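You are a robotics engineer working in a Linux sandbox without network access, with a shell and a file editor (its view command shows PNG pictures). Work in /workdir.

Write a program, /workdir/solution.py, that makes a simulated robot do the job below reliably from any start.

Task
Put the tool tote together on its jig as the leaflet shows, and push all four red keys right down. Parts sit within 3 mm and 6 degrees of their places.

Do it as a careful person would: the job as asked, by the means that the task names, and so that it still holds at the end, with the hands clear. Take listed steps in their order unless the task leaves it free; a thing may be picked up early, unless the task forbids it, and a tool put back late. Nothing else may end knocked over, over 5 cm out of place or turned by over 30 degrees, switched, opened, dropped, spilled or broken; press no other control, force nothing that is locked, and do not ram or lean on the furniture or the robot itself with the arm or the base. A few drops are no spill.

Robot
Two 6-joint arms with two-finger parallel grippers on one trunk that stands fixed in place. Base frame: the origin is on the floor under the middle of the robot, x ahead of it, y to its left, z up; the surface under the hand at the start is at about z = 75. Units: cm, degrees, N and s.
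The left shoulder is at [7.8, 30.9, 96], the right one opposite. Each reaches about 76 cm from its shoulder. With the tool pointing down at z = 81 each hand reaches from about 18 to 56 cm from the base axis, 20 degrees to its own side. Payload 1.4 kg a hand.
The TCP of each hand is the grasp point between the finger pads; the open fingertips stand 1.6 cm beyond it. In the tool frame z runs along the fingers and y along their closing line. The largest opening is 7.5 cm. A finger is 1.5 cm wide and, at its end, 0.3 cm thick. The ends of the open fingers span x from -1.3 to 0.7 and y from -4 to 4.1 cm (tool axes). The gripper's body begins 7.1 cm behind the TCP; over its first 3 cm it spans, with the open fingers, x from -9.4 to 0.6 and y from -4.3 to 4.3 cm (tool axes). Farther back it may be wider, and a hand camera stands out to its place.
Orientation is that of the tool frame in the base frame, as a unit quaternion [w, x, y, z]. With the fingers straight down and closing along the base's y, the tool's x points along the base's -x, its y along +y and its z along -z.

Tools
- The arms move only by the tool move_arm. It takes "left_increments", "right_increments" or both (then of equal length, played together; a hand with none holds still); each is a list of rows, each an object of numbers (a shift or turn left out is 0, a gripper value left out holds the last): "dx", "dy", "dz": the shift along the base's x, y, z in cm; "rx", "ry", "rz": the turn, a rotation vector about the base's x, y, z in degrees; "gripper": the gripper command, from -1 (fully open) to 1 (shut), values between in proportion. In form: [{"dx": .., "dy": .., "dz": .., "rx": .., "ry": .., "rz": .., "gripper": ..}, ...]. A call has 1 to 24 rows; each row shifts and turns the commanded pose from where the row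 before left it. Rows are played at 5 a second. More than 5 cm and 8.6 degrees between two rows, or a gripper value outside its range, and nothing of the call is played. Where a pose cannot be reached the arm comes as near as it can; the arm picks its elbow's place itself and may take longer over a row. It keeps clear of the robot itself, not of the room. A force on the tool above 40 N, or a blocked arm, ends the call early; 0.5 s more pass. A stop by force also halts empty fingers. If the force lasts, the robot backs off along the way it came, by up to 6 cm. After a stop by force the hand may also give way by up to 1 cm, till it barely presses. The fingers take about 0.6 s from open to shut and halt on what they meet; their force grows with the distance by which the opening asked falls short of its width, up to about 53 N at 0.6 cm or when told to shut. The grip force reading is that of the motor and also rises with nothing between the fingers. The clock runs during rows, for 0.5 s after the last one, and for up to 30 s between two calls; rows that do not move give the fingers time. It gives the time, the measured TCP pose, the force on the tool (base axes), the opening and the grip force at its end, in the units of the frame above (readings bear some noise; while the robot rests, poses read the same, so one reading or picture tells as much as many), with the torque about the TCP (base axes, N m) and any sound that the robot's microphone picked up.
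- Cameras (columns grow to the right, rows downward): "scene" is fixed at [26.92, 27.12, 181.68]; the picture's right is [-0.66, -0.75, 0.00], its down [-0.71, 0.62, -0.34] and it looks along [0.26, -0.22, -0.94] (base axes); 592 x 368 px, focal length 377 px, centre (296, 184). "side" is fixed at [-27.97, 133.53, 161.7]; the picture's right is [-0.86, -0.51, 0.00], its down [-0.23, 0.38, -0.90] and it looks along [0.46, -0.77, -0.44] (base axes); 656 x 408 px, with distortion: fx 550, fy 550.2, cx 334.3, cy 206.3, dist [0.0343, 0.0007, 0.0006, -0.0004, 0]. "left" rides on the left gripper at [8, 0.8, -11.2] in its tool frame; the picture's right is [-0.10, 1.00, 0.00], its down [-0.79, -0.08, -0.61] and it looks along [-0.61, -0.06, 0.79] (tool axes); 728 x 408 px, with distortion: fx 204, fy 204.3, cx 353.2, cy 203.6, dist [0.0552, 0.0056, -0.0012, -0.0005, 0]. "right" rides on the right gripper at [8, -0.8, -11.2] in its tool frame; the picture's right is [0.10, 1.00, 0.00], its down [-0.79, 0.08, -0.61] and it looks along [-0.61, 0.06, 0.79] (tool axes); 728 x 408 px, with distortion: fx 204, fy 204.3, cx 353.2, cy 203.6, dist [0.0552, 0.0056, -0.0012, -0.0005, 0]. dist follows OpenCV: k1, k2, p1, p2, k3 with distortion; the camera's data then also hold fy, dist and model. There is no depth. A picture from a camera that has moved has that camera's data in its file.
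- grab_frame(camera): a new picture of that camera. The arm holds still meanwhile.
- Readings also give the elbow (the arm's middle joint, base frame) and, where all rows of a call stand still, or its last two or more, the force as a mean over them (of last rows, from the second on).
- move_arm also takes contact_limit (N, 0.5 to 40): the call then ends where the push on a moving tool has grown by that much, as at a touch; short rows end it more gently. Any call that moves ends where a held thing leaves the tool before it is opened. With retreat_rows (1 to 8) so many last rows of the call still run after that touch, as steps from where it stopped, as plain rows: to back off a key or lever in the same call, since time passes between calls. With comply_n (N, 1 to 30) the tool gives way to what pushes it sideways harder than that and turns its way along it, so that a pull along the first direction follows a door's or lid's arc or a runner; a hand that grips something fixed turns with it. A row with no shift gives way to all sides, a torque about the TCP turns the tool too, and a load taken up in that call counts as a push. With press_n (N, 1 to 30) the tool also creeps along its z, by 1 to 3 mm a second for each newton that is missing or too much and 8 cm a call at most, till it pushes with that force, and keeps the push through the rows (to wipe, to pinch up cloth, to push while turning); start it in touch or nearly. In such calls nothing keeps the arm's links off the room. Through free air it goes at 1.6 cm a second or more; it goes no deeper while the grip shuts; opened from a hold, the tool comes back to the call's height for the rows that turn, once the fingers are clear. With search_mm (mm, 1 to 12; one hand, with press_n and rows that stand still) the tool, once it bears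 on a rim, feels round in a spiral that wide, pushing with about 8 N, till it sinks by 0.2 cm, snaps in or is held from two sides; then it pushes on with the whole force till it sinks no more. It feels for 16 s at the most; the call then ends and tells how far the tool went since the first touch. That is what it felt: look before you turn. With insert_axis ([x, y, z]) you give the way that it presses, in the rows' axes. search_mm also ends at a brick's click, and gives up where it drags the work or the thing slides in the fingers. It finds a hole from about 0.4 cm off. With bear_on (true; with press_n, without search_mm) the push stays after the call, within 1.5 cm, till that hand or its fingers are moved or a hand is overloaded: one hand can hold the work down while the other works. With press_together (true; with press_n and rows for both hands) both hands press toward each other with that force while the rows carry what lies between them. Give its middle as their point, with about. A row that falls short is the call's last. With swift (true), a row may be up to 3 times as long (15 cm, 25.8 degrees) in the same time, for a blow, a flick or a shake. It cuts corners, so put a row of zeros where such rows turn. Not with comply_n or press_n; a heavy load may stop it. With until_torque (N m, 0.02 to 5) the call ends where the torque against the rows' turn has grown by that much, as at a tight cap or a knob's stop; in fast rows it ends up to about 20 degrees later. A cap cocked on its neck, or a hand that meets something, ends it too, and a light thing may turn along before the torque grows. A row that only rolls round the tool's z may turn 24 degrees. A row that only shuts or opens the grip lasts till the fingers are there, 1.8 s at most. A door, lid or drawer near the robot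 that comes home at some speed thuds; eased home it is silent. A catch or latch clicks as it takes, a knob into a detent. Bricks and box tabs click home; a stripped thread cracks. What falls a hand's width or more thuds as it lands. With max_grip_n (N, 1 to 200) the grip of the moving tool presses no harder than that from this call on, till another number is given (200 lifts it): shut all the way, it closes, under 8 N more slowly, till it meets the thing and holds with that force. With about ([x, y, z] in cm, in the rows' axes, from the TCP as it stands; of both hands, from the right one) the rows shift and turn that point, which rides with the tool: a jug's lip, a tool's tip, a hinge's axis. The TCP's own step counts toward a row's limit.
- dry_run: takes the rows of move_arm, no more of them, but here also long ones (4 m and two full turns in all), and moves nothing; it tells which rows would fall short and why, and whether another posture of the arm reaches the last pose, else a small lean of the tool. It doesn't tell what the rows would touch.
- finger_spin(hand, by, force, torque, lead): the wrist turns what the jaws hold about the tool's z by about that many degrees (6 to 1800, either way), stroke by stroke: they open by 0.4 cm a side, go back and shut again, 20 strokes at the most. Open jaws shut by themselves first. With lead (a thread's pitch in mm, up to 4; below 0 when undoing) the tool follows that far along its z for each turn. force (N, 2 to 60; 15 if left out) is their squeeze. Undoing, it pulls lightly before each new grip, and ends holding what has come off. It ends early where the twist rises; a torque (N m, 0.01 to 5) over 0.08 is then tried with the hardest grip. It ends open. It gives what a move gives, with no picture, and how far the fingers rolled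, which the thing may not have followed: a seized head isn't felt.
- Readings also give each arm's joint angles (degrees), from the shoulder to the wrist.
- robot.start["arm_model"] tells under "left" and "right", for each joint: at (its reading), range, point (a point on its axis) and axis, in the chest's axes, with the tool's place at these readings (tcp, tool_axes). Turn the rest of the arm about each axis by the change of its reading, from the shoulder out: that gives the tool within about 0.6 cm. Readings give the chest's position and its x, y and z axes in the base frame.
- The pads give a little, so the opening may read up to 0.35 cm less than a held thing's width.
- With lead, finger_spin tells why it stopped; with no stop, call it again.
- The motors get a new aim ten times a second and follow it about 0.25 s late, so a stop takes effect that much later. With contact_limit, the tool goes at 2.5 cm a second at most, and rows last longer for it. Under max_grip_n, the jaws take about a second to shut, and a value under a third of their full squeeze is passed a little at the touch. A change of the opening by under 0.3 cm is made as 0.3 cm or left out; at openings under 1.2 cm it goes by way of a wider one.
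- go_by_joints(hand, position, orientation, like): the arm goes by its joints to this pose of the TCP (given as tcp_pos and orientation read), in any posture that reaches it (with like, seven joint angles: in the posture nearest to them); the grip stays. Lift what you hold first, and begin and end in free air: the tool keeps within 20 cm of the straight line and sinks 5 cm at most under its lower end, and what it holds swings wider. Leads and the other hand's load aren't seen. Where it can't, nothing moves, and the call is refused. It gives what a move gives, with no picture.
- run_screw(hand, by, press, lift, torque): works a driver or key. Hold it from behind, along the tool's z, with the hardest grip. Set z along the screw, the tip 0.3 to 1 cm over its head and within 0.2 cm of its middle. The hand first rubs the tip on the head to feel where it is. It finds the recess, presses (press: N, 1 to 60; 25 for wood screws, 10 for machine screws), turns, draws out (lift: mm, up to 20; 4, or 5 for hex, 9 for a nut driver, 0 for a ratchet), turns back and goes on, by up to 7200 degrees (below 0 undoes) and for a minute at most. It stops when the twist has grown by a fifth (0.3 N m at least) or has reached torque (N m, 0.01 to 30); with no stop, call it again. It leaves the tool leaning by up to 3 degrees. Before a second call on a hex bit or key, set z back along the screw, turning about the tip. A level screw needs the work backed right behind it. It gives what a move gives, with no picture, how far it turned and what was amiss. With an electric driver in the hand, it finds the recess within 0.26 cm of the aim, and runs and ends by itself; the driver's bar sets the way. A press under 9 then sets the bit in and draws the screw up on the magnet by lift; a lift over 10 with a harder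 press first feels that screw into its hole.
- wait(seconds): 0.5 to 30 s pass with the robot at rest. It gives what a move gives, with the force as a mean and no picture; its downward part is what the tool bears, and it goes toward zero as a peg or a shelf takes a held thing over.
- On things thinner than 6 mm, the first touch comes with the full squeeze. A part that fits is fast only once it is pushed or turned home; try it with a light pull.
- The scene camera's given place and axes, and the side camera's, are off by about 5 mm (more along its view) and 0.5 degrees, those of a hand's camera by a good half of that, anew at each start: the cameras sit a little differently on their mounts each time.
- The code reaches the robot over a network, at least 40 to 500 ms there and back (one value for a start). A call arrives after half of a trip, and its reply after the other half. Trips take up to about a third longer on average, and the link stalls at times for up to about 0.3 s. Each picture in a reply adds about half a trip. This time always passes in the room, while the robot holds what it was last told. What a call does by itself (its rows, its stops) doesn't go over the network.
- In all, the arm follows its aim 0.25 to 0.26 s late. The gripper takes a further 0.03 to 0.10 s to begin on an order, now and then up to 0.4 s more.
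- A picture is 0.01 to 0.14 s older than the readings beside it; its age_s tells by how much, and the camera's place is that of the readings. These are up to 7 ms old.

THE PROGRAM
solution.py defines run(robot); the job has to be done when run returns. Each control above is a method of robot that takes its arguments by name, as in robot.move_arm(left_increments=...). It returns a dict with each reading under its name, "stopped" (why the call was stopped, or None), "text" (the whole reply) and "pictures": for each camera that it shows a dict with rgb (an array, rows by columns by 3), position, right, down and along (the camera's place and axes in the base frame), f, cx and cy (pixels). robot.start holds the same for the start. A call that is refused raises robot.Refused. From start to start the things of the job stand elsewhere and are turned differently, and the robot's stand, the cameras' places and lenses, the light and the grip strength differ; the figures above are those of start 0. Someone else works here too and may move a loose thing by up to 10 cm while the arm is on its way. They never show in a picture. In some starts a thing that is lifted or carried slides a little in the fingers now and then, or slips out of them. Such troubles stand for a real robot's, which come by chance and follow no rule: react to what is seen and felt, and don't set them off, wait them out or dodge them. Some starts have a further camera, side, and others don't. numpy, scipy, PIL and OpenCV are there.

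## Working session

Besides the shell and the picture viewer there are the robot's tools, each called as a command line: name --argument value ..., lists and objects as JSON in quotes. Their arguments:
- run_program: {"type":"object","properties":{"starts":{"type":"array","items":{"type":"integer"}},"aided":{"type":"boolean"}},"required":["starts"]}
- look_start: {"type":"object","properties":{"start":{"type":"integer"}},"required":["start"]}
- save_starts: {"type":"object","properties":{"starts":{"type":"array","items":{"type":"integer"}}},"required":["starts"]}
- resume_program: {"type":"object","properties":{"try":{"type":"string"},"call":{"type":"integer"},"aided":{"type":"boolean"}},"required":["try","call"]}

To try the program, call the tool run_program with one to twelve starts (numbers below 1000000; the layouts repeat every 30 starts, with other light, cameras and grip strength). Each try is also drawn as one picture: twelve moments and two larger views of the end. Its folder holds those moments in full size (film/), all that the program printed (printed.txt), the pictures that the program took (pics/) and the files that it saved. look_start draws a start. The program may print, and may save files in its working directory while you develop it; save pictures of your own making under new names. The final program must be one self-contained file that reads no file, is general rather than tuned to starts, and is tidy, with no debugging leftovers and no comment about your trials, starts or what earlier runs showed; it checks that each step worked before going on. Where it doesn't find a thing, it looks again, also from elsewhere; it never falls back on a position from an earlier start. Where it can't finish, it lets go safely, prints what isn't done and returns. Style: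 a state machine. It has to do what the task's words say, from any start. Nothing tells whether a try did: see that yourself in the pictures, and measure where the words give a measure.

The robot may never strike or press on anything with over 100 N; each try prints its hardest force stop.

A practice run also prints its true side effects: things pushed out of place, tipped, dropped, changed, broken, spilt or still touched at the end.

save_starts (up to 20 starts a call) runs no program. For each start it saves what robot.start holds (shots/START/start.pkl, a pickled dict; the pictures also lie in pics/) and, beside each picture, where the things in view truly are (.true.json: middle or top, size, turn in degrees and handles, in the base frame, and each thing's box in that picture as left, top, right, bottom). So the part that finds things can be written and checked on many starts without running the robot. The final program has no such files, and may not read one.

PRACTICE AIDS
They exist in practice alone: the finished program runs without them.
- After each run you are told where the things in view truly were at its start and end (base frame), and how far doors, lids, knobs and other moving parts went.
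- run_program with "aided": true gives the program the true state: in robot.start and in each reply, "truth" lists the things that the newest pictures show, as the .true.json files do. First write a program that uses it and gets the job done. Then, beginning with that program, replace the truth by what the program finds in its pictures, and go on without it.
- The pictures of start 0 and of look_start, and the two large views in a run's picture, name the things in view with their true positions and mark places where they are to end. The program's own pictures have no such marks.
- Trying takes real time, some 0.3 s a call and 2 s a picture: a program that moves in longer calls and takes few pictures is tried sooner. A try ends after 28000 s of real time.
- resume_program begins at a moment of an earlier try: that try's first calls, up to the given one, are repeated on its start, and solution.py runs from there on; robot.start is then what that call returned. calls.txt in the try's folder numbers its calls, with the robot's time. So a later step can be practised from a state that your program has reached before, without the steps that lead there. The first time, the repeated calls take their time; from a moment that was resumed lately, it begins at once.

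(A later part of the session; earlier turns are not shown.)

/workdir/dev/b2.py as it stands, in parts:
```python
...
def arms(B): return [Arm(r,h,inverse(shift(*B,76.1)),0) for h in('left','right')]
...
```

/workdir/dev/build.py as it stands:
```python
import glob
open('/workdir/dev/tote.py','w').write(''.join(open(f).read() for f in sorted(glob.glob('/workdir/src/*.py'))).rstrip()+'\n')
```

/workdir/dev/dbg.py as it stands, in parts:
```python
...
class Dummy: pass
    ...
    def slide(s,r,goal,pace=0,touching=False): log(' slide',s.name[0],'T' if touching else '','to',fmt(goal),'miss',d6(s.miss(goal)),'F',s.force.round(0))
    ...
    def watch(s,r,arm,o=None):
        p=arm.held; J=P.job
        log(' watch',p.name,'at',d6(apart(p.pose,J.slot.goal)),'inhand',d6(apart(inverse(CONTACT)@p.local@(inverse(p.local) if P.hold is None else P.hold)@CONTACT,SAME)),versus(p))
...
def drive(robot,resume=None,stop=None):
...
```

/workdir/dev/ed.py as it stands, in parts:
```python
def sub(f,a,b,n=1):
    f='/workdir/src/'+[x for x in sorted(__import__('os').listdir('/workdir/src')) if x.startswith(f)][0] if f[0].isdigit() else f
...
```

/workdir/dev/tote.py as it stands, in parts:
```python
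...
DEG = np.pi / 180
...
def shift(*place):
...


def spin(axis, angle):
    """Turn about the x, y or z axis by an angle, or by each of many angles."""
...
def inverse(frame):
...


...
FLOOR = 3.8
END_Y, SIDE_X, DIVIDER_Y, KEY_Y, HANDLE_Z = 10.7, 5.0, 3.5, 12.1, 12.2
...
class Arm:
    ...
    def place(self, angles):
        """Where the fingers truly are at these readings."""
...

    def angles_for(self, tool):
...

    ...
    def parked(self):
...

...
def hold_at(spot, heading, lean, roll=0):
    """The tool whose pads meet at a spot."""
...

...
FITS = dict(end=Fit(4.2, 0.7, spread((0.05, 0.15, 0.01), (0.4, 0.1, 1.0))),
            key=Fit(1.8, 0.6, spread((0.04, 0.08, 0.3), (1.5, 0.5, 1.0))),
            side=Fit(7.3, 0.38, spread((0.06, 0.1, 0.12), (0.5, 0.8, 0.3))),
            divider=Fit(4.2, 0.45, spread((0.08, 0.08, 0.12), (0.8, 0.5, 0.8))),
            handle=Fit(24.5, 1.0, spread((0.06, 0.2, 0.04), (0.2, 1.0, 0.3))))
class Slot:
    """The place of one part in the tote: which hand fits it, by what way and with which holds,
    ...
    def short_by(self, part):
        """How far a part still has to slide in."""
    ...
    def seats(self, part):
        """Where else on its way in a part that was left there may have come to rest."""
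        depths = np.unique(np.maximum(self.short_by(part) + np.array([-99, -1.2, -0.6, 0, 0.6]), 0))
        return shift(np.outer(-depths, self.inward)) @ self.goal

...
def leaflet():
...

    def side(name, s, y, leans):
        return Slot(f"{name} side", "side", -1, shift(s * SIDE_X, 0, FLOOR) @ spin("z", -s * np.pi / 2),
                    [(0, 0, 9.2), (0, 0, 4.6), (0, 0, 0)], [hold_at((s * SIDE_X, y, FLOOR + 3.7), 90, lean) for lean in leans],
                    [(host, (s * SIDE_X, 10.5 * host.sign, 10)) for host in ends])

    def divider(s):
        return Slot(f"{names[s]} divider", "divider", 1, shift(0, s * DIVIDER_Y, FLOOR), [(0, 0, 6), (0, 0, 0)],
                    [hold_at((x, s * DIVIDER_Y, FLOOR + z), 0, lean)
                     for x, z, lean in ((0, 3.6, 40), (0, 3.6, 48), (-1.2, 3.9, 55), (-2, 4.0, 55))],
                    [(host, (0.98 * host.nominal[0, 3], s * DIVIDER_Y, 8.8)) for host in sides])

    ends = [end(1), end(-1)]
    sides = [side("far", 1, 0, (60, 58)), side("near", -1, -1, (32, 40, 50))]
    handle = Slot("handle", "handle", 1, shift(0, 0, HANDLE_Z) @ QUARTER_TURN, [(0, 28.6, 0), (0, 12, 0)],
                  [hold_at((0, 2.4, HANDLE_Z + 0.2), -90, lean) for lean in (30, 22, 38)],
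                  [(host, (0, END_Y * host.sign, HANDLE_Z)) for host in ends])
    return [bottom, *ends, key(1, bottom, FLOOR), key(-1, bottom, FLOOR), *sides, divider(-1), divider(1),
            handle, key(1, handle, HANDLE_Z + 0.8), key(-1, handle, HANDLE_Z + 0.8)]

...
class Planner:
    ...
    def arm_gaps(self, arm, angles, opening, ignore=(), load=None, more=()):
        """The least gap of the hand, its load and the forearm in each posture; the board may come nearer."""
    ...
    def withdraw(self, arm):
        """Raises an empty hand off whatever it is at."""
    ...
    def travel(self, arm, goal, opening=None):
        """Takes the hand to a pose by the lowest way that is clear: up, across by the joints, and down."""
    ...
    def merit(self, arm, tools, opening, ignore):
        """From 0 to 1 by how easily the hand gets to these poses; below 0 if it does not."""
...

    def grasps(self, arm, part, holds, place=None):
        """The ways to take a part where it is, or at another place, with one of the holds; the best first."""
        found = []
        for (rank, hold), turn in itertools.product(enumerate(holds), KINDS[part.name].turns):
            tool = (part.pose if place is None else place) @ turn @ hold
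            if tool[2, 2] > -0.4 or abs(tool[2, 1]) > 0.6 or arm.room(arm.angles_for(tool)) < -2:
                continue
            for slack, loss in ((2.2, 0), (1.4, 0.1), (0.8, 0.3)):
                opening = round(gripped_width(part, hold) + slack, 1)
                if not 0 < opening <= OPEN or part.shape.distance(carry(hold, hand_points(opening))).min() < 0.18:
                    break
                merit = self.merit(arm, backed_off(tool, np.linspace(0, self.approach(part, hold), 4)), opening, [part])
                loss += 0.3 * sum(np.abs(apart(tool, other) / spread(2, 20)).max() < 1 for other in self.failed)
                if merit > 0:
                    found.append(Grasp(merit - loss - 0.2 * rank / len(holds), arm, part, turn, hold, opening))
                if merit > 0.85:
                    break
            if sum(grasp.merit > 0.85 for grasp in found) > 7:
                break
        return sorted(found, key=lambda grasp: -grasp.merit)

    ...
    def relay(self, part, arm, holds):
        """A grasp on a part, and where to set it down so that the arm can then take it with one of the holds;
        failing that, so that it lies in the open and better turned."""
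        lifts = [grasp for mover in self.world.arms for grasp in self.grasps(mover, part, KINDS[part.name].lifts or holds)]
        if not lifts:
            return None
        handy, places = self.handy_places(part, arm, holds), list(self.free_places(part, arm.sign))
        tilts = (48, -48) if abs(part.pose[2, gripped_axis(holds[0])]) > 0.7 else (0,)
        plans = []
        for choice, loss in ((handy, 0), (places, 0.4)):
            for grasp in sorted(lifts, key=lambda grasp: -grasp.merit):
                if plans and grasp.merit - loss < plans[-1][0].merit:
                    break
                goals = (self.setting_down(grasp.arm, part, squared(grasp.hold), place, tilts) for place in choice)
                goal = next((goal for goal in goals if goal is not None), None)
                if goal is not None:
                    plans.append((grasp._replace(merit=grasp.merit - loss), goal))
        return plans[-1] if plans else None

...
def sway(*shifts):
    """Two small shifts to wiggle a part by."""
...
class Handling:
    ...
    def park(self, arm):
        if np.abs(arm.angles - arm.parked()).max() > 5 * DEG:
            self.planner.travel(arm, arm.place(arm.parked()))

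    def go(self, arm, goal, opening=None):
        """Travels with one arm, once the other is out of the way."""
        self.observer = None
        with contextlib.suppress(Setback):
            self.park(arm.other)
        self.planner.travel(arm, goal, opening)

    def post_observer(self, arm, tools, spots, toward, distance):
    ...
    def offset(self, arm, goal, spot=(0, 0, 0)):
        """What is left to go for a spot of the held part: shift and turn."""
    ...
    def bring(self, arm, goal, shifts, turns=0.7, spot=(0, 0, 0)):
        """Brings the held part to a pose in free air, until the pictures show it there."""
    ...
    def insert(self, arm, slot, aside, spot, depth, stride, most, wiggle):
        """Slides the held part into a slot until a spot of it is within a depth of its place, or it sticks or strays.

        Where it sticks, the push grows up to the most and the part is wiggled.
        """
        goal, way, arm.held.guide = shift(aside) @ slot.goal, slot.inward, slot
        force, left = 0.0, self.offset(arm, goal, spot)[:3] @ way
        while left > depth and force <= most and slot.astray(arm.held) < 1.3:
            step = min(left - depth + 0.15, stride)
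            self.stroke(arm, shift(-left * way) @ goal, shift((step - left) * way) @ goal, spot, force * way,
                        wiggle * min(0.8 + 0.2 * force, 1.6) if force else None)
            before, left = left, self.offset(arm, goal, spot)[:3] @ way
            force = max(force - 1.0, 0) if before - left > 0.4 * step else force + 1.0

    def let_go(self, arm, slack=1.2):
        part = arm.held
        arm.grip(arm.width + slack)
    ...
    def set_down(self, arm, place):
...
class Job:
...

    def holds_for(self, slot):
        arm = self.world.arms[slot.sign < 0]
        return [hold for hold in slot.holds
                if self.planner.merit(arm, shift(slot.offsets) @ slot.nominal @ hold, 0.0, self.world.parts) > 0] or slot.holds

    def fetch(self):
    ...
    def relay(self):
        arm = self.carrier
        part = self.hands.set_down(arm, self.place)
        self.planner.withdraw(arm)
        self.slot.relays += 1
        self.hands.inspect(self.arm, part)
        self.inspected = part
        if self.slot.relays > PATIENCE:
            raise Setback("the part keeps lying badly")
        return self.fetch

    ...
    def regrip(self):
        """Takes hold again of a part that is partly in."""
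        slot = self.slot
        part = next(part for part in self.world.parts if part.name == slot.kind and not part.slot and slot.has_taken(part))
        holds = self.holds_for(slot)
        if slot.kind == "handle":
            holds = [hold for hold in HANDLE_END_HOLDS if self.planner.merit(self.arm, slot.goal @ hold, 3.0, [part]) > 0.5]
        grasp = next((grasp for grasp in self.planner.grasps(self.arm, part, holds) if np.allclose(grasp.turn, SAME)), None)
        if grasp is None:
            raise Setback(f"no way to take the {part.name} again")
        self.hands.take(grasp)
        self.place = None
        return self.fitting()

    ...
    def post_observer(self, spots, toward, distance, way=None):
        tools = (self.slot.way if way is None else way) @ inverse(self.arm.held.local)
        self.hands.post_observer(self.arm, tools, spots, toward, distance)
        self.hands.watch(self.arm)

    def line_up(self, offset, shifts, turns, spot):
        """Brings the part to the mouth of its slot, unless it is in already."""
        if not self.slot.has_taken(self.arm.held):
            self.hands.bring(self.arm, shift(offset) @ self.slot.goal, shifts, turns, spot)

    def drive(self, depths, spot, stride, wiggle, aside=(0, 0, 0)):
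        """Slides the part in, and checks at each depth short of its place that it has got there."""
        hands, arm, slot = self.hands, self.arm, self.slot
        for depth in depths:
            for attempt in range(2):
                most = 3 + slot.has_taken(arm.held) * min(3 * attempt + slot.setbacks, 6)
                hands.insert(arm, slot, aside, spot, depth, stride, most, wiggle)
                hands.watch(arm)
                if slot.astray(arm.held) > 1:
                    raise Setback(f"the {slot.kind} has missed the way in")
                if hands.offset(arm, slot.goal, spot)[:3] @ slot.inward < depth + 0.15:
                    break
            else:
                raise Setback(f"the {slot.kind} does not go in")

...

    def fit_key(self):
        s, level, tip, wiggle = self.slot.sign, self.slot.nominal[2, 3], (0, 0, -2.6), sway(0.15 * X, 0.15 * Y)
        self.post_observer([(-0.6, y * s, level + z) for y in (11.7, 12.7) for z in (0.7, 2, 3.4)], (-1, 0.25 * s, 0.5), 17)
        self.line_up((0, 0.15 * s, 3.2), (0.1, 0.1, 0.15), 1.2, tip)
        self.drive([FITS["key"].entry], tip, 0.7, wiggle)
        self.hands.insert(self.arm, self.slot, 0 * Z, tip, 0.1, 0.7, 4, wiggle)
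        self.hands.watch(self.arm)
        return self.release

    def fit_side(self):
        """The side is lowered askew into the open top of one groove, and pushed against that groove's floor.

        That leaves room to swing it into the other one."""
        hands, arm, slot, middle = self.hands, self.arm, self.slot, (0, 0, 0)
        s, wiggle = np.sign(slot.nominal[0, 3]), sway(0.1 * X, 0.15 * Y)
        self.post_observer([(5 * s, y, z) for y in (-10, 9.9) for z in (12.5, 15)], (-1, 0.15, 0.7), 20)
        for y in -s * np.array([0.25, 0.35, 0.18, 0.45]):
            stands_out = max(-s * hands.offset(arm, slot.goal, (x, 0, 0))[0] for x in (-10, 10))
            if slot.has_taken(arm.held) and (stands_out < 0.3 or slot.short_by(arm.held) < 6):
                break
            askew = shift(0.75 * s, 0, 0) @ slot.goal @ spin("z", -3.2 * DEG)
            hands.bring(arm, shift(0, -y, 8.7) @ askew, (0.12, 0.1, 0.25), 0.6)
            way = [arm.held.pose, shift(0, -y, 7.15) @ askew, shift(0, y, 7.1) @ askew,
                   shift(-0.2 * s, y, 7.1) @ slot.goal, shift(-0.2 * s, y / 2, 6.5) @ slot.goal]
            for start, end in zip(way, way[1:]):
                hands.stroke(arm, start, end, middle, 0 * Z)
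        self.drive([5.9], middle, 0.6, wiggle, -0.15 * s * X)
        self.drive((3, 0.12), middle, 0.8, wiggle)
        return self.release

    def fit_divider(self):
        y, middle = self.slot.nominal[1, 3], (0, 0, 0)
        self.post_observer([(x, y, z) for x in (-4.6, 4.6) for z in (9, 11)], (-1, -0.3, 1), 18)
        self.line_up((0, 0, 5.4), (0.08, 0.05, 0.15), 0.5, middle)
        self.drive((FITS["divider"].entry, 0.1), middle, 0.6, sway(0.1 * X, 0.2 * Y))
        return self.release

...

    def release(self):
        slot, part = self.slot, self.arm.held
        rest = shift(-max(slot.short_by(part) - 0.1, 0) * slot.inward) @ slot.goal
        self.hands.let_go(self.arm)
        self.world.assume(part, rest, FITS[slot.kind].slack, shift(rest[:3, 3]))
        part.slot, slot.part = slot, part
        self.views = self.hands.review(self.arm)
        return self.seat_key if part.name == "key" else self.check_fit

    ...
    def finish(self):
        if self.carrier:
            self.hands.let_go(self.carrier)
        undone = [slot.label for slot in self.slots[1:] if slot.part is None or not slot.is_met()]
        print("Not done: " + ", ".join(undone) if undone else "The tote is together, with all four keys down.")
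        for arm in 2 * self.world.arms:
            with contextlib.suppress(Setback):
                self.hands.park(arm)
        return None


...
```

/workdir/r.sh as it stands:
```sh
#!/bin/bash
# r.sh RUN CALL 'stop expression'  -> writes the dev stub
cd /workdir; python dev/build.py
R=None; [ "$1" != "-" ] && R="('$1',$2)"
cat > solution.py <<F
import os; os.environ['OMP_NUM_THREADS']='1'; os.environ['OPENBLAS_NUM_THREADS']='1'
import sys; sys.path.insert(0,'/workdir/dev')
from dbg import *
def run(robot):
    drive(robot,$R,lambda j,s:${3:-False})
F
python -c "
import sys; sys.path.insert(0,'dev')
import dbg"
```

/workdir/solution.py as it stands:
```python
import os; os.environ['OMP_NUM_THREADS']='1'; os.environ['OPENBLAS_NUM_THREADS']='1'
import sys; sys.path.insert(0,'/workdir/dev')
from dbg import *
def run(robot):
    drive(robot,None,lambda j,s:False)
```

```bash
cd /workdir && grep -n "^\[\(79[0-9]\|80[0-9]\|81[0-9]\|83[0-9]\|84[0-9]\|87[0-9]\|88[0-9]\)\]" runs/047_start16/log.txt | grep -v "look \|stroke\|watch" | cut -c1-330 | head -50; sed -n '833,850p' runs/047_start16/calls.txt | cut -c1-150; grep "handle t=\|watch handle" runs/047_start22/log.txt | tail -12 | cut -c1-200
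```

```text
855:[790]  find key (-13.00 -3.01 0.67) [-0.02  1.   -0.  ] yaw 50 true(-13.0 -3.0 0.7 y146 t90) est-true(0.00 -0.01 -0.03)
856:[790] == fetch right key of the handle t=1368
857:[793]  travel r (-14.84 -5.23 4.15) miss (0.17 -0.07 -0.03 | -0.0 -0.2 -0.0) room 22
859:[794]  confirm key (-13.00 -3.01 0.65) true(-13.0 -3.0 0.7 y146 t90) est-true(0.00 -0.01 -0.05)
860:[795]  slide r  to (-14.35 -4.63 1.75) miss (-0.01 -0.12 -0.02 | 0.0 0.1 0.1) F [-1. -2.  2.]
862:[796]  confirm key (-12.99 -3.01 0.65) true(-13.0 -3.0 0.7 y146 t90) est-true(0.01 -0.01 -0.05)
863:[797]  grip r 0 -> 2.07
864:[797]  took right key merit 0.91 open 4.4 []
865:[798]  slide r  to (-14.31 -4.52 3.98) miss (0.08 0.04 -0.07 | 0.1 -0.2 -0.1) F [ 1.  0. -4.]
867:[799]  recapture right key False 0.49 0
869:[799] == carry_over right key of the handle t=1381
870:[804]  travel r (-0.06 -13.56 19.02) miss (0.09 -0.16 0.11 | -0.2 0.4 -0.2) room 21
871:[804] == fit_key right key of the handle t=1395
872:[806]  dry left hand would fall short: row 20, 21, 22 (row 20: the arm would meet the other arm; short by 0.4 cm and 0.0 degrees; a
873:[807]  dry left hand would fall short: row 21, 22 (row 21: the arm would meet the other arm; short by 3.7 cm and 0.0 degrees; anoth
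874:[808]  dry left hand would fall short: row 21, 22 (row 21: the arm would meet the other arm; short by 2.1 cm and 0.0 degrees; anoth
875:[809]  dry left hand would fall short: row 21, 22 (row 21: the arm would meet the other arm; short by 2.0 cm and 0.0 degrees; anoth
876:[810]  dry left hand would fall short: row 22 (row 22: the arm would meet the other arm; short by 11.3 cm and 1.0 degrees; another 
877:[811]  dry left hand would fall short: row 21 (row 21: the arm would meet the other arm; short by 0.7 cm and 0.0 degrees; another p
878:[814]  travel l (-8.13 -12.12 16.20) miss (-0.40 0.08 -0.13 | 0.1 -0.1 0.2) room 32
879:[814]  observer (-21.42 -11.26 15.37)
883:[817]  slide r  to (-0.06 -13.30 17.98) miss (-0.08 0.04 -0.11 | -0.2 -0.3 0.3) F [-2. -1.  1.]
902:[832] == seat_key right key of the handle t=1428 (-0.07 0.06 -0.01 | 0.3 -0.1 -0.2) true(-0.1 -12.0 12.8 y90 t0) est-true(0.03 -0.04 -0.01)
903:[833]  grip r 0 -> 0.0
904:[834]  dry left hand would fall short: row 3, 4 (row 3: the arm would meet the other arm; short by 6.4 cm and 0.0 degrees; another 
905:[835]  dry left hand would fall short: row 2, 3, 4 (row 2: the arm would meet the other arm; short by 2.4 cm and 0.0 degrees; anoth
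906:[836]  dry left hand would fall short: row 2 (row 2: the arm would meet the other arm; short by 3.0 cm and 0.0 degrees; another pos
907:[838] !! None ['left hand out of reach, approached as far as the arm can: row 4 (row 4: the arm would meet the other arm; short by 1.0 cm and 0.0 degrees)', "left joints allow a turn about the tool's z of: [0.0, -70.0]"]
908:[839]  dry right hand would fall short: row 20, 21, 22 (row 20: the arm would meet the other arm; short by 1.4 cm and 2.0 degrees; 
909:[840]  dry right hand would fall short: row 21, 22 (row 21: the arm would meet the other arm; short by 1.6 cm and 3.0 degrees; no c
910:[841]  dry right hand would fall short: row 22 (row 22: the arm would meet the other arm; short by 3.7 cm and 6.0 degrees; no clear
911:[842]  dry right hand would fall short: row 5, 6, 7, 21, 22 (row 5: the arm would meet the other arm; short by 1.1 cm and 3.0 degre
912:[843]  dry right hand would fall short: row 22 (row 22: the arm would meet the other arm; short by 2.6 cm and 4.0 degrees; no clear
913:[844]  dry right hand would fall short: row 22 (row 22: the arm would meet the other arm; short by 1.9 cm and 3.0 degrees; no clear
914:[845]  dry right hand would fall short: row 22 (row 22: the arm would meet the other arm; short by 2.4 cm and 4.0 degrees; no clear
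915:[846]  dry right hand would fall short: row 21, 22 (row 21: the arm would meet the other arm; short by 1.5 cm and 2.0 degrees; no c
916:[847]  dry right hand would fall short: row 20, 21, 22 (row 20: the arm would meet the other arm; short by 0.6 cm and 1.0 degrees; 
917:[848]  dry right hand would fall short: row 22 (row 22: the arm would meet the other arm; short by 1.9 cm and 3.0 degrees; no clear
918:[849]  dry right hand would fall short: row 22 (row 22: the arm would meet the other arm; short by 1.0 cm and 2.0 degrees; no clear
919:[849] ## right key of the handle, seat_key: no clear way for the right arm
920:[849] == recover right key of the handle t=1434 (-0.07 0.06 -0.01 | 0.3 -0.1 -0.2) true(-0.1 -12.0 12.8 y90 t0) est-true(0.03 -0.04 -0.01)
950:[872]  travel r (-23.29 -48.83 27.30) miss (0.17 -0.20 0.21 | 0.2 -0.6 0.3) room 6
951:[874]  travel l (-5.57 20.93 20.25) miss (0.32 -0.15 -0.01 | -0.2 -0.1 -0.6) room 32
953:[877]  travel l (-23.02 53.28 27.44) miss (-0.10 -0.05 -0.15 | -0.2 0.0 -0.0) room 6
954:[879]  travel r (-5.54 -21.05 20.35) miss (-0.04 0.02 0.11 | -0.2 0.1 -0.2) room 35
956:[880] == finish right key of the handle t=1520 (-0.08 0.08 -0.01 | 0.4 -0.1 -0.2) true(-0.1 -12.0 12.8 y90 t0) est-true(0.02 -0.02 -0.01)
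957:[880] ## The tote is together, with all four keys down.
958:[882]  travel r (-23.28 -48.86 27.30) miss (-0.15 -0.03 -0.20 | 0.6 -0.0 -0.4) room 6
833 1430.5 s move_arm
834 1431.0 s dry_run
835 1431.4 s dry_run
836 1432.1 s dry_run
837 1432.6 s dry_run
838 1434.2 s move_arm
839 1434.7 s dry_run
840 1435.1 s dry_run
841 1436.4 s dry_run
842 1438.5 s dry_run
843 1440.2 s dry_run
844 1441.1 s dry_run
845 1442.4 s dry_run
846 1444.2 s dry_run
847 1444.6 s dry_run
848 1445.1 s dry_run
849 1447.8 s dry_run
850 1450.3 s move_arm
[788] == fetch right key of the handle t=1100
[791] == fetch right key of the handle t=1106
[802] == relay right key of the handle t=1123
[821] == fetch right key of the handle t=1157
[830] == carry_over right key of the handle t=1168
[835] == fit_key right key of the handle t=1181
[856] == release right key of the handle t=1206
[860] == seat_key right key of the handle t=1210 (-0.14 -0.30 0.04 | -0.2 -0.1 0.1) true(-0.2 -12.4 12.8 y91 t0) est-true(0.06 -0.00 0.04)
[878] == check_fit right key of the handle t=1233 (-0.15 -0.31 0.05 | -0.1 -0.2 0.1) true(-0.2 -12.4 12.8 y91 t0) est-true(0.05 -0.01 0.05)
[878] == next_slot right key of the handle t=1233 (-0.15 -0.31 0.05 | -0.1 -0.2 0.1) true(-0.2 -12.4 12.8 y91 t0) est-true(0.05 -0.01 0.05)
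[878] == check_tote right key of the handle t=1233 (-0.15 -0.31 0.05 | -0.1 -0.2 0.1) true(-0.2 -12.4 12.8 y91 t0) est-true(0.05 -0.01 0.05)
[888] == finish right key of the handle t=1254 (-0.15 -0.30 0.03 | -0.0 -0.2 0.1) true(-0.2 -12.4 12.8 y91 t0) est-true(0.05 -0.00 0.03)
```

```bash
cd /workdir && grep "handle t=\|watch handle" runs/047_start22/log.txt | grep -v "key of" | tail -8 | cut -c1-200; grep "== \(seat_key\|check_fit\)\|== release" runs/047_start22/log.txt | cut -c1-170;  grep -n "^\[\(85[0-9]\|86[0-9]\|87[0-2]\)\]" runs/047_start16/log.txt | grep -v "look \|stroke\|watch" | cut -c1-200; cat dev/dbg.py | head -70
```

```text
[668]  watch handle at (0.07 5.95 0.09 | -0.2 -0.1 0.2) inhand (0.09 -0.01 -0.07 | -0.3 -0.0 0.1) true(0.1 5.9 12.3 y-90 t0) est-true(0.02 0.03 0.00)
[673]  watch handle at (0.01 5.63 -0.02 | 0.0 -0.1 -0.1) inhand (0.10 -0.01 -0.07 | -0.4 -0.1 0.1) true(0.1 5.6 12.2 y-90 t0) est-true(-0.03 0.00 0.00)
[679]  watch handle at (0.04 3.42 0.03 | -0.2 -0.1 -0.0) inhand (0.10 -0.01 -0.07 | -0.4 -0.0 0.2) true(0.1 3.4 12.2 y-90 t0) est-true(-0.01 -0.01 0.04)
[689]  watch handle at (-0.01 -0.19 0.05 | 0.2 -0.2 -0.1) inhand (0.11 -0.01 -0.10 | -0.5 1.1 0.1) true(0.0 -0.2 12.2 y-91 t0) est-true(0.04 -0.02 0.06)
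[692]  watch handle at (-0.02 -0.08 0.07 | 0.0 -0.2 -0.2) inhand (0.11 -0.01 -0.11 | -0.5 1.3 0.2) true(0.0 -0.1 12.2 y-91 t0) est-true(0.02 -0.01 0.08)
[692] == release handle t=960
[696] == check_fit handle t=964 (0.03 -0.13 0.00 | 0.1 -0.1 -0.7) true(0.0 -0.1 12.2 y-91 t0) est-true(0.03 -0.03 0.00)
[696] == next_slot handle t=964 (0.03 -0.13 0.00 | 0.1 -0.1 -0.7) true(0.0 -0.1 12.2 y-91 t0) est-true(0.03 -0.03 0.00)
[69] == release left end t=96
[73] == check_fit left end t=99 (-0.01 -0.06 -0.00 | -0.1 -0.1 -0.3) true(0.0 10.7 7.3 y90 t0) est-true(-0.02 -0.04 -0.00)
[121] == release right end t=154
[125] == check_fit right end t=157 (-0.08 -0.02 -0.00 | 0.0 -0.0 -0.1) true(-0.1 -10.7 7.3 y-90 t0) est-true(0.01 -0.02 -0.00)
[198] == release left key of the bottom t=266
[202] == seat_key left key of the bottom t=270 (0.03 0.05 -0.03 | -0.5 -0.0 -0.2) true(0.0 12.2 3.6 y-90 t0) est-true(0.03 -0.05 -0.03)
[217] == check_fit left key of the bottom t=296 (0.03 0.05 -0.03 | -0.5 -0.0 -0.2) true(0.0 12.2 3.6 y-90 t0) est-true(0.03 -0.05 -0.03)
[292] == release right key of the bottom t=414
[296] == seat_key right key of the bottom t=418 (-0.04 -0.04 0.01 | 0.3 0.1 0.0) true(0.0 -12.1 3.6 y90 t0) est-true(-0.04 -0.04 0.01)
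[312] == check_fit right key of the bottom t=444 (-0.03 -0.03 0.01 | 0.3 0.1 0.1) true(0.0 -12.1 3.6 y90 t0) est-true(-0.03 -0.03 0.01)
[366] == release far side t=522
[370] == check_fit far side t=525 (-0.03 -0.05 -0.02 | 0.1 0.2 -0.3) true(5.0 -0.1 6.3 y-90 t0) est-true(-0.02 0.04 -0.02)
[420] == release near side t=598
[424] == check_fit near side t=602 (0.01 -0.07 -0.05 | 0.0 0.8 -0.1) true(-5.0 -0.1 6.3 y90 t0) est-true(0.04 0.03 -0.05)
[471] == release right divider t=668
[475] == check_fit right divider t=672 (0.04 -0.05 0.29 | -0.7 0.5 -0.5) true(-0.1 -3.4 6.2 y-1 t0) est-true(0.16 -0.12 0.29)
[575] == release left divider t=800
[578] == check_fit left divider t=803 (0.05 0.08 -0.01 | -0.4 0.0 -0.6) true(0.0 3.5 6.2 y-1 t0) est-true(0.05 0.10 -0.01)
[692] == release handle t=960
[696] == check_fit handle t=964 (0.03 -0.13 0.00 | 0.1 -0.1 -0.7) true(0.0 -0.1 12.2 y-91 t0) est-true(0.03 -0.03 0.00)
[768] == release left key of the handle t=1070
[772] == seat_key left key of the handle t=1074 (0.20 -0.04 -0.05 | -0.5 0.2 -0.6) true(0.1 12.1 12.8 y-90 t0) est-true(0.10 -0.04 -0.05)
[788] == check_fit left key of the handle t=1100 (0.17 -0.02 -0.05 | -1.2 -0.0 0.1) true(0.1 12.2 12.8 y-90 t0) est-true(0.07 -0.12 -0.05)
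[856] == release right key of the handle t=1206
[860] == seat_key right key of the handle t=1210 (-0.14 -0.30 0.04 | -0.2 -0.1 0.1) true(-0.2 -12.4 12.8 y91 t0) est-true(0.06 -0.00 0.04)
[878] == check_fit right key of the handle t=1233 (-0.15 -0.31 0.05 | -0.1 -0.2 0.1) true(-0.2 -12.4 12.8 y91 t0) est-true(0.05 -0.01 0.05)
922:[851]  recapture right key False 0.50 2
923:[851] == seat_key right key of the handle t=1450 (-0.08 0.06 -0.01 | 0.4 -0.1 -0.2) true(-0.1 -12.0 12.8 y90 t0) est-true(0.02 -0.04 -0.01)
924:[852]  grip r 0 -> 0.0
925:[854] !! None ['left hand out of reach, approached as far as the arm can: row 2 (row 2: the arm would meet the other arm; short by 1.2 cm and 0.0 degrees)', "left joints allow a turn about the too
926:[855]  dry right hand would fall short: row 22 (row 22: the arm would meet the other arm; short by 6.8 cm and 11.0 degrees; no clea
927:[856]  dry right hand would fall short: row 22 (row 22: the arm would meet the other arm; short by 5.9 cm and 10.0 degrees; no clea
928:[857]  dry right hand would fall short: row 21, 22 (row 21: the arm would meet the other arm; short by 2.9 cm and 3.0 degrees; no c
929:[857] ## right key of the handle, seat_key: no clear way for the right arm
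930:[857] == recover right key of the handle t=1455 (-0.08 0.06 -0.01 | 0.4 -0.1 -0.2) true(-0.1 -12.0 12.8 y90 t0) est-true(0.02 -0.04 -0.01)
931:[857] == seat_key right key of the handle t=1455 (-0.08 0.06 -0.01 | 0.4 -0.1 -0.2) true(-0.1 -12.0 12.8 y90 t0) est-true(0.02 -0.04 -0.01)
932:[858]  grip r 0 -> 0.0
933:[860] !! None ['left hand out of reach, approached as far as the arm can: row 1 (row 1: the arm would meet the other arm; short by 1.2 cm and 0.0 degrees)', "left joints allow a turn about the too
934:[861]  dry right hand would fall short: row 22 (row 22: the arm would meet the other arm; short by 6.8 cm and 11.0 degrees; no clea
935:[862]  dry right hand would fall short: row 22 (row 22: the arm would meet the other arm; short by 5.9 cm and 10.0 degrees; no clea
936:[863]  dry right hand would fall short: row 21, 22 (row 21: the arm would meet the other arm; short by 3.1 cm and 4.0 degrees; no c
937:[863] ## right key of the handle, seat_key: no clear way for the right arm
938:[863] == recover right key of the handle t=1470 (-0.08 0.06 -0.01 | 0.4 -0.1 -0.2) true(-0.1 -12.0 12.8 y90 t0) est-true(0.02 -0.04 -0.01)
939:[863] == seat_key right key of the handle t=1470 (-0.08 0.06 -0.01 | 0.4 -0.1 -0.2) true(-0.1 -12.0 12.8 y90 t0) est-true(0.02 -0.04 -0.01)
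940:[864]  grip r 0 -> 0.0
941:[866] !! None ['left hand out of reach, approached as far as the arm can: row 1 (row 1: the arm would meet the other arm; short by 1.8 cm and 0.0 degrees)', "left joints allow a turn about the too
942:[867]  dry right hand would fall short: row 22 (row 22: the arm would meet the other arm; short by 6.8 cm and 11.0 degrees; no clea
943:[868]  dry right hand would fall short: row 22 (row 22: the arm would meet the other arm; short by 5.9 cm and 10.0 degrees; no clea
944:[869]  dry right hand would fall short: row 21, 22 (row 21: the arm would meet the other arm; short by 3.0 cm and 4.0 degrees; no c
945:[869] ## right key of the handle, seat_key: no clear way for the right arm
946:[869] == recover right key of the handle t=1486 (-0.08 0.06 -0.01 | 0.4 -0.1 -0.2) true(-0.1 -12.0 12.8 y90 t0) est-true(0.02 -0.04 -0.01)
947:[869] == check_fit right key of the handle t=1486 (-0.08 0.06 -0.01 | 0.4 -0.1 -0.2) true(-0.1 -12.0 12.8 y90 t0) est-true(0.02 -0.04 -0.01)
948:[869] == next_slot right key of the handle t=1486 (-0.08 0.06 -0.01 | 0.4 -0.1 -0.2) true(-0.1 -12.0 12.8 y90 t0) est-true(0.02 -0.04 -0.01)
949:[869] == check_tote right key of the handle t=1486 (-0.08 0.06 -0.01 | 0.4 -0.1 -0.2) true(-0.1 -12.0 12.8 y90 t0) est-true(0.02 -0.04 -0.01)
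950:[872]  travel r (-23.29 -48.83 27.30) miss (0.17 -0.20 0.21 | 0.2 -0.6 0.3) room 6
"""dev harness: logging, overlays, checkpoints"""
import sys,os,pickle,time,copy
sys.path.insert(0,'/workdir/dev')
import tote
from tote import *
np.set_printoptions(precision=2,suppress=True,linewidth=220)
class Proxy:
    def __init__(s,robot): s.r=robot; s.start=robot.start; s.Refused=robot.Refused; s.n=0; s.truth=robot.start.get('truth'); s.pic=None; s.B=s.hold=s.job=None; s.t=0; s.last=None
    def __getattr__(s,k):
        if k.startswith('__'): raise AttributeError(k)
        def f(**kw):
            s.n+=1; r=getattr(s.r,k)(**kw)
            if r.get('truth'): s.truth=r['truth']
            if k=='grab_frame': s.pic=r['pictures'][kw['camera']]
            elif k!='dry_run': s.t=r.get('t',s.t); s.last=r
            if k=='dry_run' and 'would meet' in r['text']: log(' dry',r['text'][:120])
            if k not in ('grab_frame','dry_run') and (r['stopped'] or 'out of reach' in r['text'] or 'ound' in r['text'] or 'heard' in r['text']): log('!!',r['stopped'],[l for l in r['text'].split('\n') if not l.startswith(('left_','right_','chest','t:','truth'))][:4])
            return r
        return f
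    def __reduce__(s): return (Dummy,())
class Dummy: pass
P=None
def log(*a):
    with open('log.txt','a') as f: print(f'[{P.n if P else 0}]',*a,file=f)
def overlay(world,arm,v,sc=1,rgb=None):
    rgb=np.clip(v.smooth-12,0,255) if rgb is None else rgb
    im=cv2.resize((255*(rgb[:,:,::-1]/255.)**.7).astype(np.uint8),None,fx=sc,fy=sc,interpolation=cv2.INTER_CUBIC)
    so=world.solids(arm); wh,k,X_,u,n=v.edges(so,range(len(so)-1))
    for x,i in zip(((u+.5)*sc-.5).round().astype(int),wh):
        c=(0,255,0) if i>=len(world.fixed) else (255,255,0)
        im[x[1]:x[1]+1+(sc>1),x[0]:x[0]+1+(sc>1)]=c
    return np.ascontiguousarray(im[::-1,::-1])
_look=World.look; NL=[0]
def look(s,arm,*a,**k):
    os.makedirs('L',exist_ok=True); t=time.process_time(); pre=s.save(); pre=(pre[0].astype(np.float64),[{k_:(v_ if not isinstance(v_,(Body,Arm,Shape,Proxy)) else ('ref',(s.parts+s.arms).index(v_)) if v_ in s.parts+s.arms else 'keep') for k_,v_ in d.items()} for d in pre[1]])
    v=_look(s,arm,*a,**k); dt=time.process_time()-t
    post=s.save(); post=(post[0],[{k_:(v_ if not isinstance(v_,(Body,Arm,Shape,Proxy)) else ('ref',(s.parts+s.arms).index(v_)) if v_ in s.parts+s.arms else 'keep') for k_,v_ in d.items()} for d in post[1]])
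    pic=dict(P.pic); rgb=pic.pop('rgb'); pic['png']=cv2.imencode('.png',rgb,[cv2.IMWRITE_PNG_COMPRESSION,1])[1]
    pickle.dump(dict(pre=pre,post=post,pic=pic,arm=arm.name,args=(a,k),truth=P.truth,cam=v.pose),open(f'L/{P.n:04d}.pkl','wb'))
    if not os.path.exists('L/world.pkl'): pickle.dump(s,open('L/world.pkl','wb'))
    log('look',arm.name,'fit %.2f'%v.fit,'%.1fs'%dt,' '.join('%s:%.2f'%(b.name,q) for b,q in v.shares.items() if q is not None and b.block is not None))
    return v
def install(robot):
    global P
    P=Proxy(robot); World.look=look; return P
def load(run,n,which='post',w=None):
    w=w or pickle.load(open(f'{run}/L/world.pkl','rb')); d=pickle.load(open(f'{run}/L/{int(n):04d}.pkl','rb')); th=w.parts+w.arms
    w.arms[0].other,w.arms[1].other=w.arms[::-1]; w.cov=d[which][0]; w.carriage,w.palm=carriage_shape(),palm_shape()
    for t,st in zip(th,d[which][1]):
        for k,v in st.items():
            if isinstance(v,str) and v=='keep': continue
            setattr(t,k,th[v[1]] if isinstance(v,tuple) and len(v)==2 and isinstance(v[0],str) and v[0]=='ref' else v)
    pic=d['pic']; pic['rgb']=cv2.imdecode(pic['png'],1); v=View(pic); v.rgb=pic['rgb']; arm=[a for a in w.arms if a.name==d['arm']][0]; v.pose=arm.camera
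    class Rb:
        def grab_frame(s,camera): return dict(pictures={camera:pic})
    arm.robot=Rb()
    return w,arm,v,d

# ---- job harness
def fmt(T):
    r=Rotation.from_matrix(T[:3,:3]).as_rotvec()/DEG
    return '(%.2f %.2f %.2f)'%tuple(T[:3,3])
def d6(d): return '(%.2f %.2f %.2f | %.1f %.1f %.1f)'%tuple(d/spread(1,1))
NAMES={'tote end':'end','tote side':'side','tote divider':'divider','tote handle':'handle','tenon key':'key','tote bottom':'bottom'}
def versus(part):
    if not P.truth or P.B is None: return ''
    c=centre_of(part)[:3,3]; ts=[t for t in P.truth if NAMES.get(t['name'])==part.name]
    if not ts: return ''
    t=min(ts,key=lambda t:np.linalg.norm(np.array(t['centre'])-P.B-c)); p=np.array(t['centre'])-P.B
    return 'true(%.1f %.1f %.1f y%.0f t%.0f) est-true(%.2f %.2f %.2f)'%(*p,t['yaw'],t['tilt'],*(c-p))
```

```bash
cd /workdir && cp -r src src_bak9 && cat dev/ed.py && cat > dev/e1.py <<'E'
import sys; sys.path.insert(0,'dev')
from ed import *
# holds for far reaches
sub('45','''    def side(name, s, y, leans):
        return Slot(f"{name} side", "side", -1, shift(s * SIDE_X, 0, FLOOR) @ spin("z", -s * np.pi / 2),
                    [(0, 0, 9.2), (0, 0, 4.6), (0, 0, 0)], [hold_at((s * SIDE_X, y, FLOOR + 3.7), 90, lean) for lean in leans],
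''','''    def side(name, s, y, grips):
        return Slot(f"{name} side", "side", -1, shift(s * SIDE_X, 0, FLOOR) @ spin("z", -s * np.pi / 2),
                    [(0, 0, 9), (0, 0, 4.6), (0, 0, 0)], [hold_at((s * SIDE_X, y, FLOOR + z), 90, lean) for z, lean in grips],
''')
sub('45','''[side("far", 1, 0, (60, 58)), side("near", -1, -1, (32, 40, 50))]''','''[side("far", 1, 0, ((3.7, 60), (3.7, 58), (4.2, 66))), side("near", -1, -1, ((3.7, 32), (3.7, 40), (3.7, 50)))]''')
sub('45','''(-1.2, 3.9, 55), (-2, 4.0, 55))]''','''(-1.2, 3.9, 55), (-2, 4.0, 55), (-1.6, 4.1, 62))]''')
sub('45','''for lean in (30, 22, 38)]''','''for lean in (30, 22, 38, 15)]''')
sub('45','''np.array([-99, -1.2, -0.6, 0, 0.6])''','''np.array([-99, -1.2, -0.6, 0, 0.6, 1.2])''')
sub('60','''        tilts = (48, -48) if abs(''','''        tilts = (40, -40, 48, -48) if abs(''')
sub('60','''    def grasps(self, arm, part, holds, place=None):''','''    def least_depth(self, arm, slot):
        """How far short of its place a held part must stop for the arm to keep off the other parts."""
        depths = np.arange(0, 2.1, 0.25)
        tools = shift(np.outer(-depths, slot.inward)) @ slot.goal @ inverse(arm.held.local)
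        return depths[np.sum(self.arm_gaps(arm, arm.angles_for(tools[:-1]), arm.opening) < -0.1)]

    def grasps(self, arm, part, holds, place=None):''')
sub('70','''        self.observer = None
        with contextlib.suppress(Setback):
            self.park(arm.other)
        self.planner.travel(arm, goal, opening)''','''        self.observer = None
        if not self.park(arm.other):
            self.park(arm)
            self.park(arm.other)
        self.planner.travel(arm, goal, opening)''')
sub('70','''        if np.abs(arm.angles - arm.parked()).max() > 5 * DEG:
            self.planner.travel(arm, arm.place(arm.parked()))
''','''        """Takes an arm out of the way, and returns whether it got there."""
        with contextlib.suppress(Setback):
            if np.abs(arm.angles - arm.parked()).max() > 5 * DEG:
                self.planner.travel(arm, arm.place(arm.parked()))
            return True
        return False
''')
sub('80','''            with contextlib.suppress(Setback):
                self.hands.park(arm)
''','''            self.hands.park(arm)
''')
sub('70','''        Where it sticks, the push grows up to the most and the part is wiggled.
''','''        Where it sticks, the push grows up to the most and the part is wiggled; on the rim it is also led back to the line.
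''')
sub('70','''            force = max(force - 1.0, 0) if before - left > 0.4 * step else force + 1.0
''','''            force = max(force - 1.0, 0) if before - left > 0.4 * step else force + 1.0
            drift = self.offset(arm, shift(aside) @ slot.goal, spot)[:3] * (way == 0)
            goal = shift(np.clip(0.5 * drift, -0.12, 0.12)) @ goal if left > FITS[slot.kind].entry and force else shift(aside) @ slot.goal
''')
sub('80','''        arm = self.world.arms[slot.sign < 0]
        return [hold for hold in slot.holds
                if self.planner.merit(arm, shift(slot.offsets) @ slot.nominal @ hold, 0.0, self.world.parts) > 0] or slot.holds
''','''        """The holds with which the arm gets best along the way in, from one of its stages on."""
        arm, way = self.world.arms[slot.sign < 0], shift(slot.offsets[stage:]) @ slot.nominal
        merits = [self.planner.merit(arm, way @ hold, 0.0, self.world.parts) for hold in slot.holds]
        return [hold for hold, merit in zip(slot.holds, merits) if merit > min(max(merits), 0.7) - 0.25]
''')
sub('80','def holds_for(self, slot):','def holds_for(self, slot, stage=0):')
sub('80','''        holds = self.holds_for(slot)
        if slot.kind == "handle":''','''        holds = self.holds_for(slot, -1)
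        if slot.kind == "handle":''')
sub('80','''        part = self.hands.set_down(arm, self.place)
        self.planner.withdraw(arm)
''','''        part = self.hands.set_down(arm, self.place)
        arm.slide(arm.pose @ shift(-2 * Z), 0.6)
        self.planner.withdraw(arm)
''')
sub('80','''@ slot.inward < depth + 0.15:''','''@ slot.inward < depth + 0.15 + 0.3 * attempt:''')
sub('80','''        self.drive((3, 0.12), middle, 0.8, wiggle)''','''        self.drive((3, 0.12 + self.planner.least_depth(arm, slot)), middle, 0.8, wiggle)''')
sub('80','''        self.drive((FITS["divider"].entry, 0.1), middle, 0.6, sway(0.1 * X, 0.2 * Y))''','''        self.drive([FITS["divider"].entry], middle, 0.4, sway(0.1 * X, 0.2 * Y))
        self.drive([0.1 + self.planner.least_depth(self.arm, self.slot)], middle, 0.6, sway(0.1 * X, 0.2 * Y))''')
sub('80','''        self.hands.watch(self.arm)
        return self.release

    def fit_side''','''        self.hands.watch(self.arm)
        if self.slot.short_by(self.arm.held) < 0.5:
            self.hands.bring(self.arm, shift(self.slot.short_by(self.arm.held) * Z) @ self.slot.nominal, (0.1, 0.1, 0.5), 5)
        return self.release

    def fit_side''')
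sub('80','''    def fit_key(self):
''','''    def fit_key(self):
        """Once it is in, the key also serves to draw its end of the tote square on the jig."""
''')
sub('80','''        slot, part = self.slot, self.arm.held
        rest = shift(-max(slot.short_by(part) - 0.1, 0) * slot.inward) @ slot.goal
''','''        slot, part = self.slot, self.arm.held
        short = 0 if slot.kind in ("side", "divider") else max(slot.short_by(part) - 0.1, 0)
        rest = shift(-short * slot.inward) @ slot.goal
''')
sub('80','''    def release(self):
''','''    def release(self):
        """Lets go; a side or a divider then sinks the rest of its way by itself."""
''')
E
python dev/e1.py && ./r.sh 047_start27 294 "j.slot.label=='right divider'"; sed -n 70,140p dev/dbg.py
```

```text
def sub(f,a,b,n=1):
    f='/workdir/src/'+[x for x in sorted(__import__('os').listdir('/workdir/src')) if x.startswith(f)][0] if f[0].isdigit() else f
    s=open(f).read(); assert a in s,(f,a); open(f,'w').write(s.replace(a,b) if n==0 else s.replace(a,b,n))
def cut(f,start,end,new):
    f='/workdir/src/'+[x for x in sorted(__import__('os').listdir('/workdir/src')) if x.startswith(f)][0] if f[0].isdigit() else f
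    s=open(f).read(); i=s.index(start); e=s.index(end,i+1) if end else len(s); open(f,'w').write(s[:i]+new+s[e:])
    return 'true(%.1f %.1f %.1f y%.0f t%.0f) est-true(%.2f %.2f %.2f)'%(*p,t['yaw'],t['tilt'],*(c-p))
def trace(cls,name,after):
    f=getattr(cls,name)
    def g(s,*a,**k):
        r=f(s,*a,**k); after(s,r,*a,**k); return r
    setattr(cls,name,g)
def traces():
    def slide(s,r,goal,pace=0,touching=False): log(' slide',s.name[0],'T' if touching else '','to',fmt(goal),'miss',d6(s.miss(goal)),'F',s.force.round(0))
    trace(Arm,'slide',slide)
    trace(Arm,'grip',lambda s,r,o:log(' grip',s.name[0],o,'->',s.opening))
    trace(Planner,'travel',lambda s,r,arm,goal,o=None:log(' travel',arm.name[0],fmt(goal),'miss',d6(arm.miss(goal)),'room %.0f'%arm.room(arm.angles)))
    def watch(s,r,arm,o=None):
        p=arm.held; J=P.job
        log(' watch',p.name,'at',d6(apart(p.pose,J.slot.goal)),'inhand',d6(apart(inverse(CONTACT)@p.local@(inverse(p.local) if P.hold is None else P.hold)@CONTACT,SAME)),versus(p))
    trace(Handling,'watch',watch)
    def take(s,r,g): P.hold=squared(g.hold); log(' took',g.arm.name,g.part.name,'merit %.2f'%g.merit,'open',g.opening,[i for i,h in enumerate(KINDS[g.part.name].lifts) if h is g.hold])
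    trace(Handling,'take',take)
    def pr(*a):
        import traceback
        e=sys.exc_info()[1]; log('##',*a); print(*[str(x)[:130] for x in a])
        if e is not None and not isinstance(e,Setback): log('##!',traceback.format_exc()); print('CRASH')
    tote.print=pr
    trace(Handling,'stroke',lambda s,r,arm,a,b,spot,force=0,wiggle=None:log(' stroke f',np.round(force,1),'W' if wiggle is not None else '','to',d6(apart(b@shift(spot),P.job.slot.goal@shift(spot)))[:18],'at',d6(-s.offset(arm,P.job.slot.goal,spot)),'F',arm.force.round(0)))
    trace(Handling,'press',lambda s,r,arm,tool,spot,d,f:log(' press',f,'miss',d6(arm.miss(tool,spot)),'F',arm.force.round(0),P.job.slot.part and versus(P.job.slot.part)))
    trace(Handling,'post_observer',lambda s,r,*a:log(' observer',s.observer and fmt(s.observer.camera)))
    def follow(s,r,*a,**k):
        with open('K.pkl','ab') as f: pickle.dump((s.name,s.angles,s.aim,s.force,P.last[s.name+'_ft_torque'],s.side,s.bias,s.held and s.held.name,a[1:],a[0]),f)
    trace(Arm,'follow',follow)
    trace(World,'recapture',lambda s,r,arm,v,p,*a:log(' recapture',arm.name,p.name,r,'%.2f'%v.shares.get(p,-1),len(a[2])))
    trace(Handling,'confirm',lambda s,r,arm,p:log(' confirm',p.name,fmt(p.pose),versus(p)))
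    trace(Handling,'find',lambda s,r,arm,v,p,near=None:r and log(' find',p.name,fmt(p.pose),p.pose[2,:3],'yaw %.0f'%np.degrees(np.arctan2(*(-p.pose[1::-1,2] if p.name=='key' else p.pose[1::-1,0]))),versus(p)))
def drive(robot,resume=None,stop=None):
    import traceback
    rb=install(robot); traces(); os.makedirs('C',exist_ok=True)
    if resume:
        import glob
        job,name,rb.n,B=pickle.load(open(glob.glob(f'/workdir/runs/{resume[0]}*/C/{resume[1]:04d}*.pkl')[0],'rb')); job.robot=rb
        if B is not None: rb.B=B
        for a in job.world.arms:
            a.robot=rb
            if not hasattr(a,'lens'): a.lens=Lens(pickle.load(open('/workdir/shots/0/start.pkl','rb'))['pictures'][a.name])
        job.world.arms[0].other,job.world.arms[1].other=job.world.arms[::-1]
        fresh=leaflet()
        for a,b in zip(job.slots,fresh): a.offsets,a.holds,a.nominal,a.relays=b.offsets,b.holds,b.nominal,0
        state=getattr(job,name)
        rb.start=dict(pickle.load(open('/workdir/shots/0/start.pkl','rb')),truth=rb.truth); rb.start['pictures'].pop('side',0); f2=Job(rb)
        for a,b in ((job,f2),(job.planner,f2.planner),(job.hands,f2.hands),(job.world,f2.world),*zip(job.slots,f2.slots),*zip(job.world.arms,f2.world.arms),*zip(job.world.parts,f2.world.parts)):
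            for k,v in vars(b).items():
                if not hasattr(a,k) or k in ('shape','backdrop'): setattr(a,k,v)
    else:
        job=Job(rb); state=job.find_jig
        e=[t for t in rb.truth or [] if t['name']=='tote end']
        if len({tuple(t['centre']) for t in e})==2: rb.B=np.array([e[0]['centre'][0]-5,np.mean(list({t['centre'][1] for t in e})),76.1])
    rb.job=job
    try:
        while state:
            log('==',state.__name__,job.slot and job.slot.label,'t=%.0f'%rb.t,*([d6(apart(job.slot.part.pose,job.slot.nominal)),versus(job.slot.part)] if job.slot and job.slot.part else []))
            pickle.dump((job,state.__name__,rb.n,getattr(rb,'B',None)),open(f'C/{rb.n:04d}.pkl','wb'))
            if stop and stop(job,state.__name__): break
            state=job.step(state) if hasattr(job,'step') else state()
    except Exception: log(traceback.format_exc()); print(traceback.format_exc()[-600:])
    return job
```

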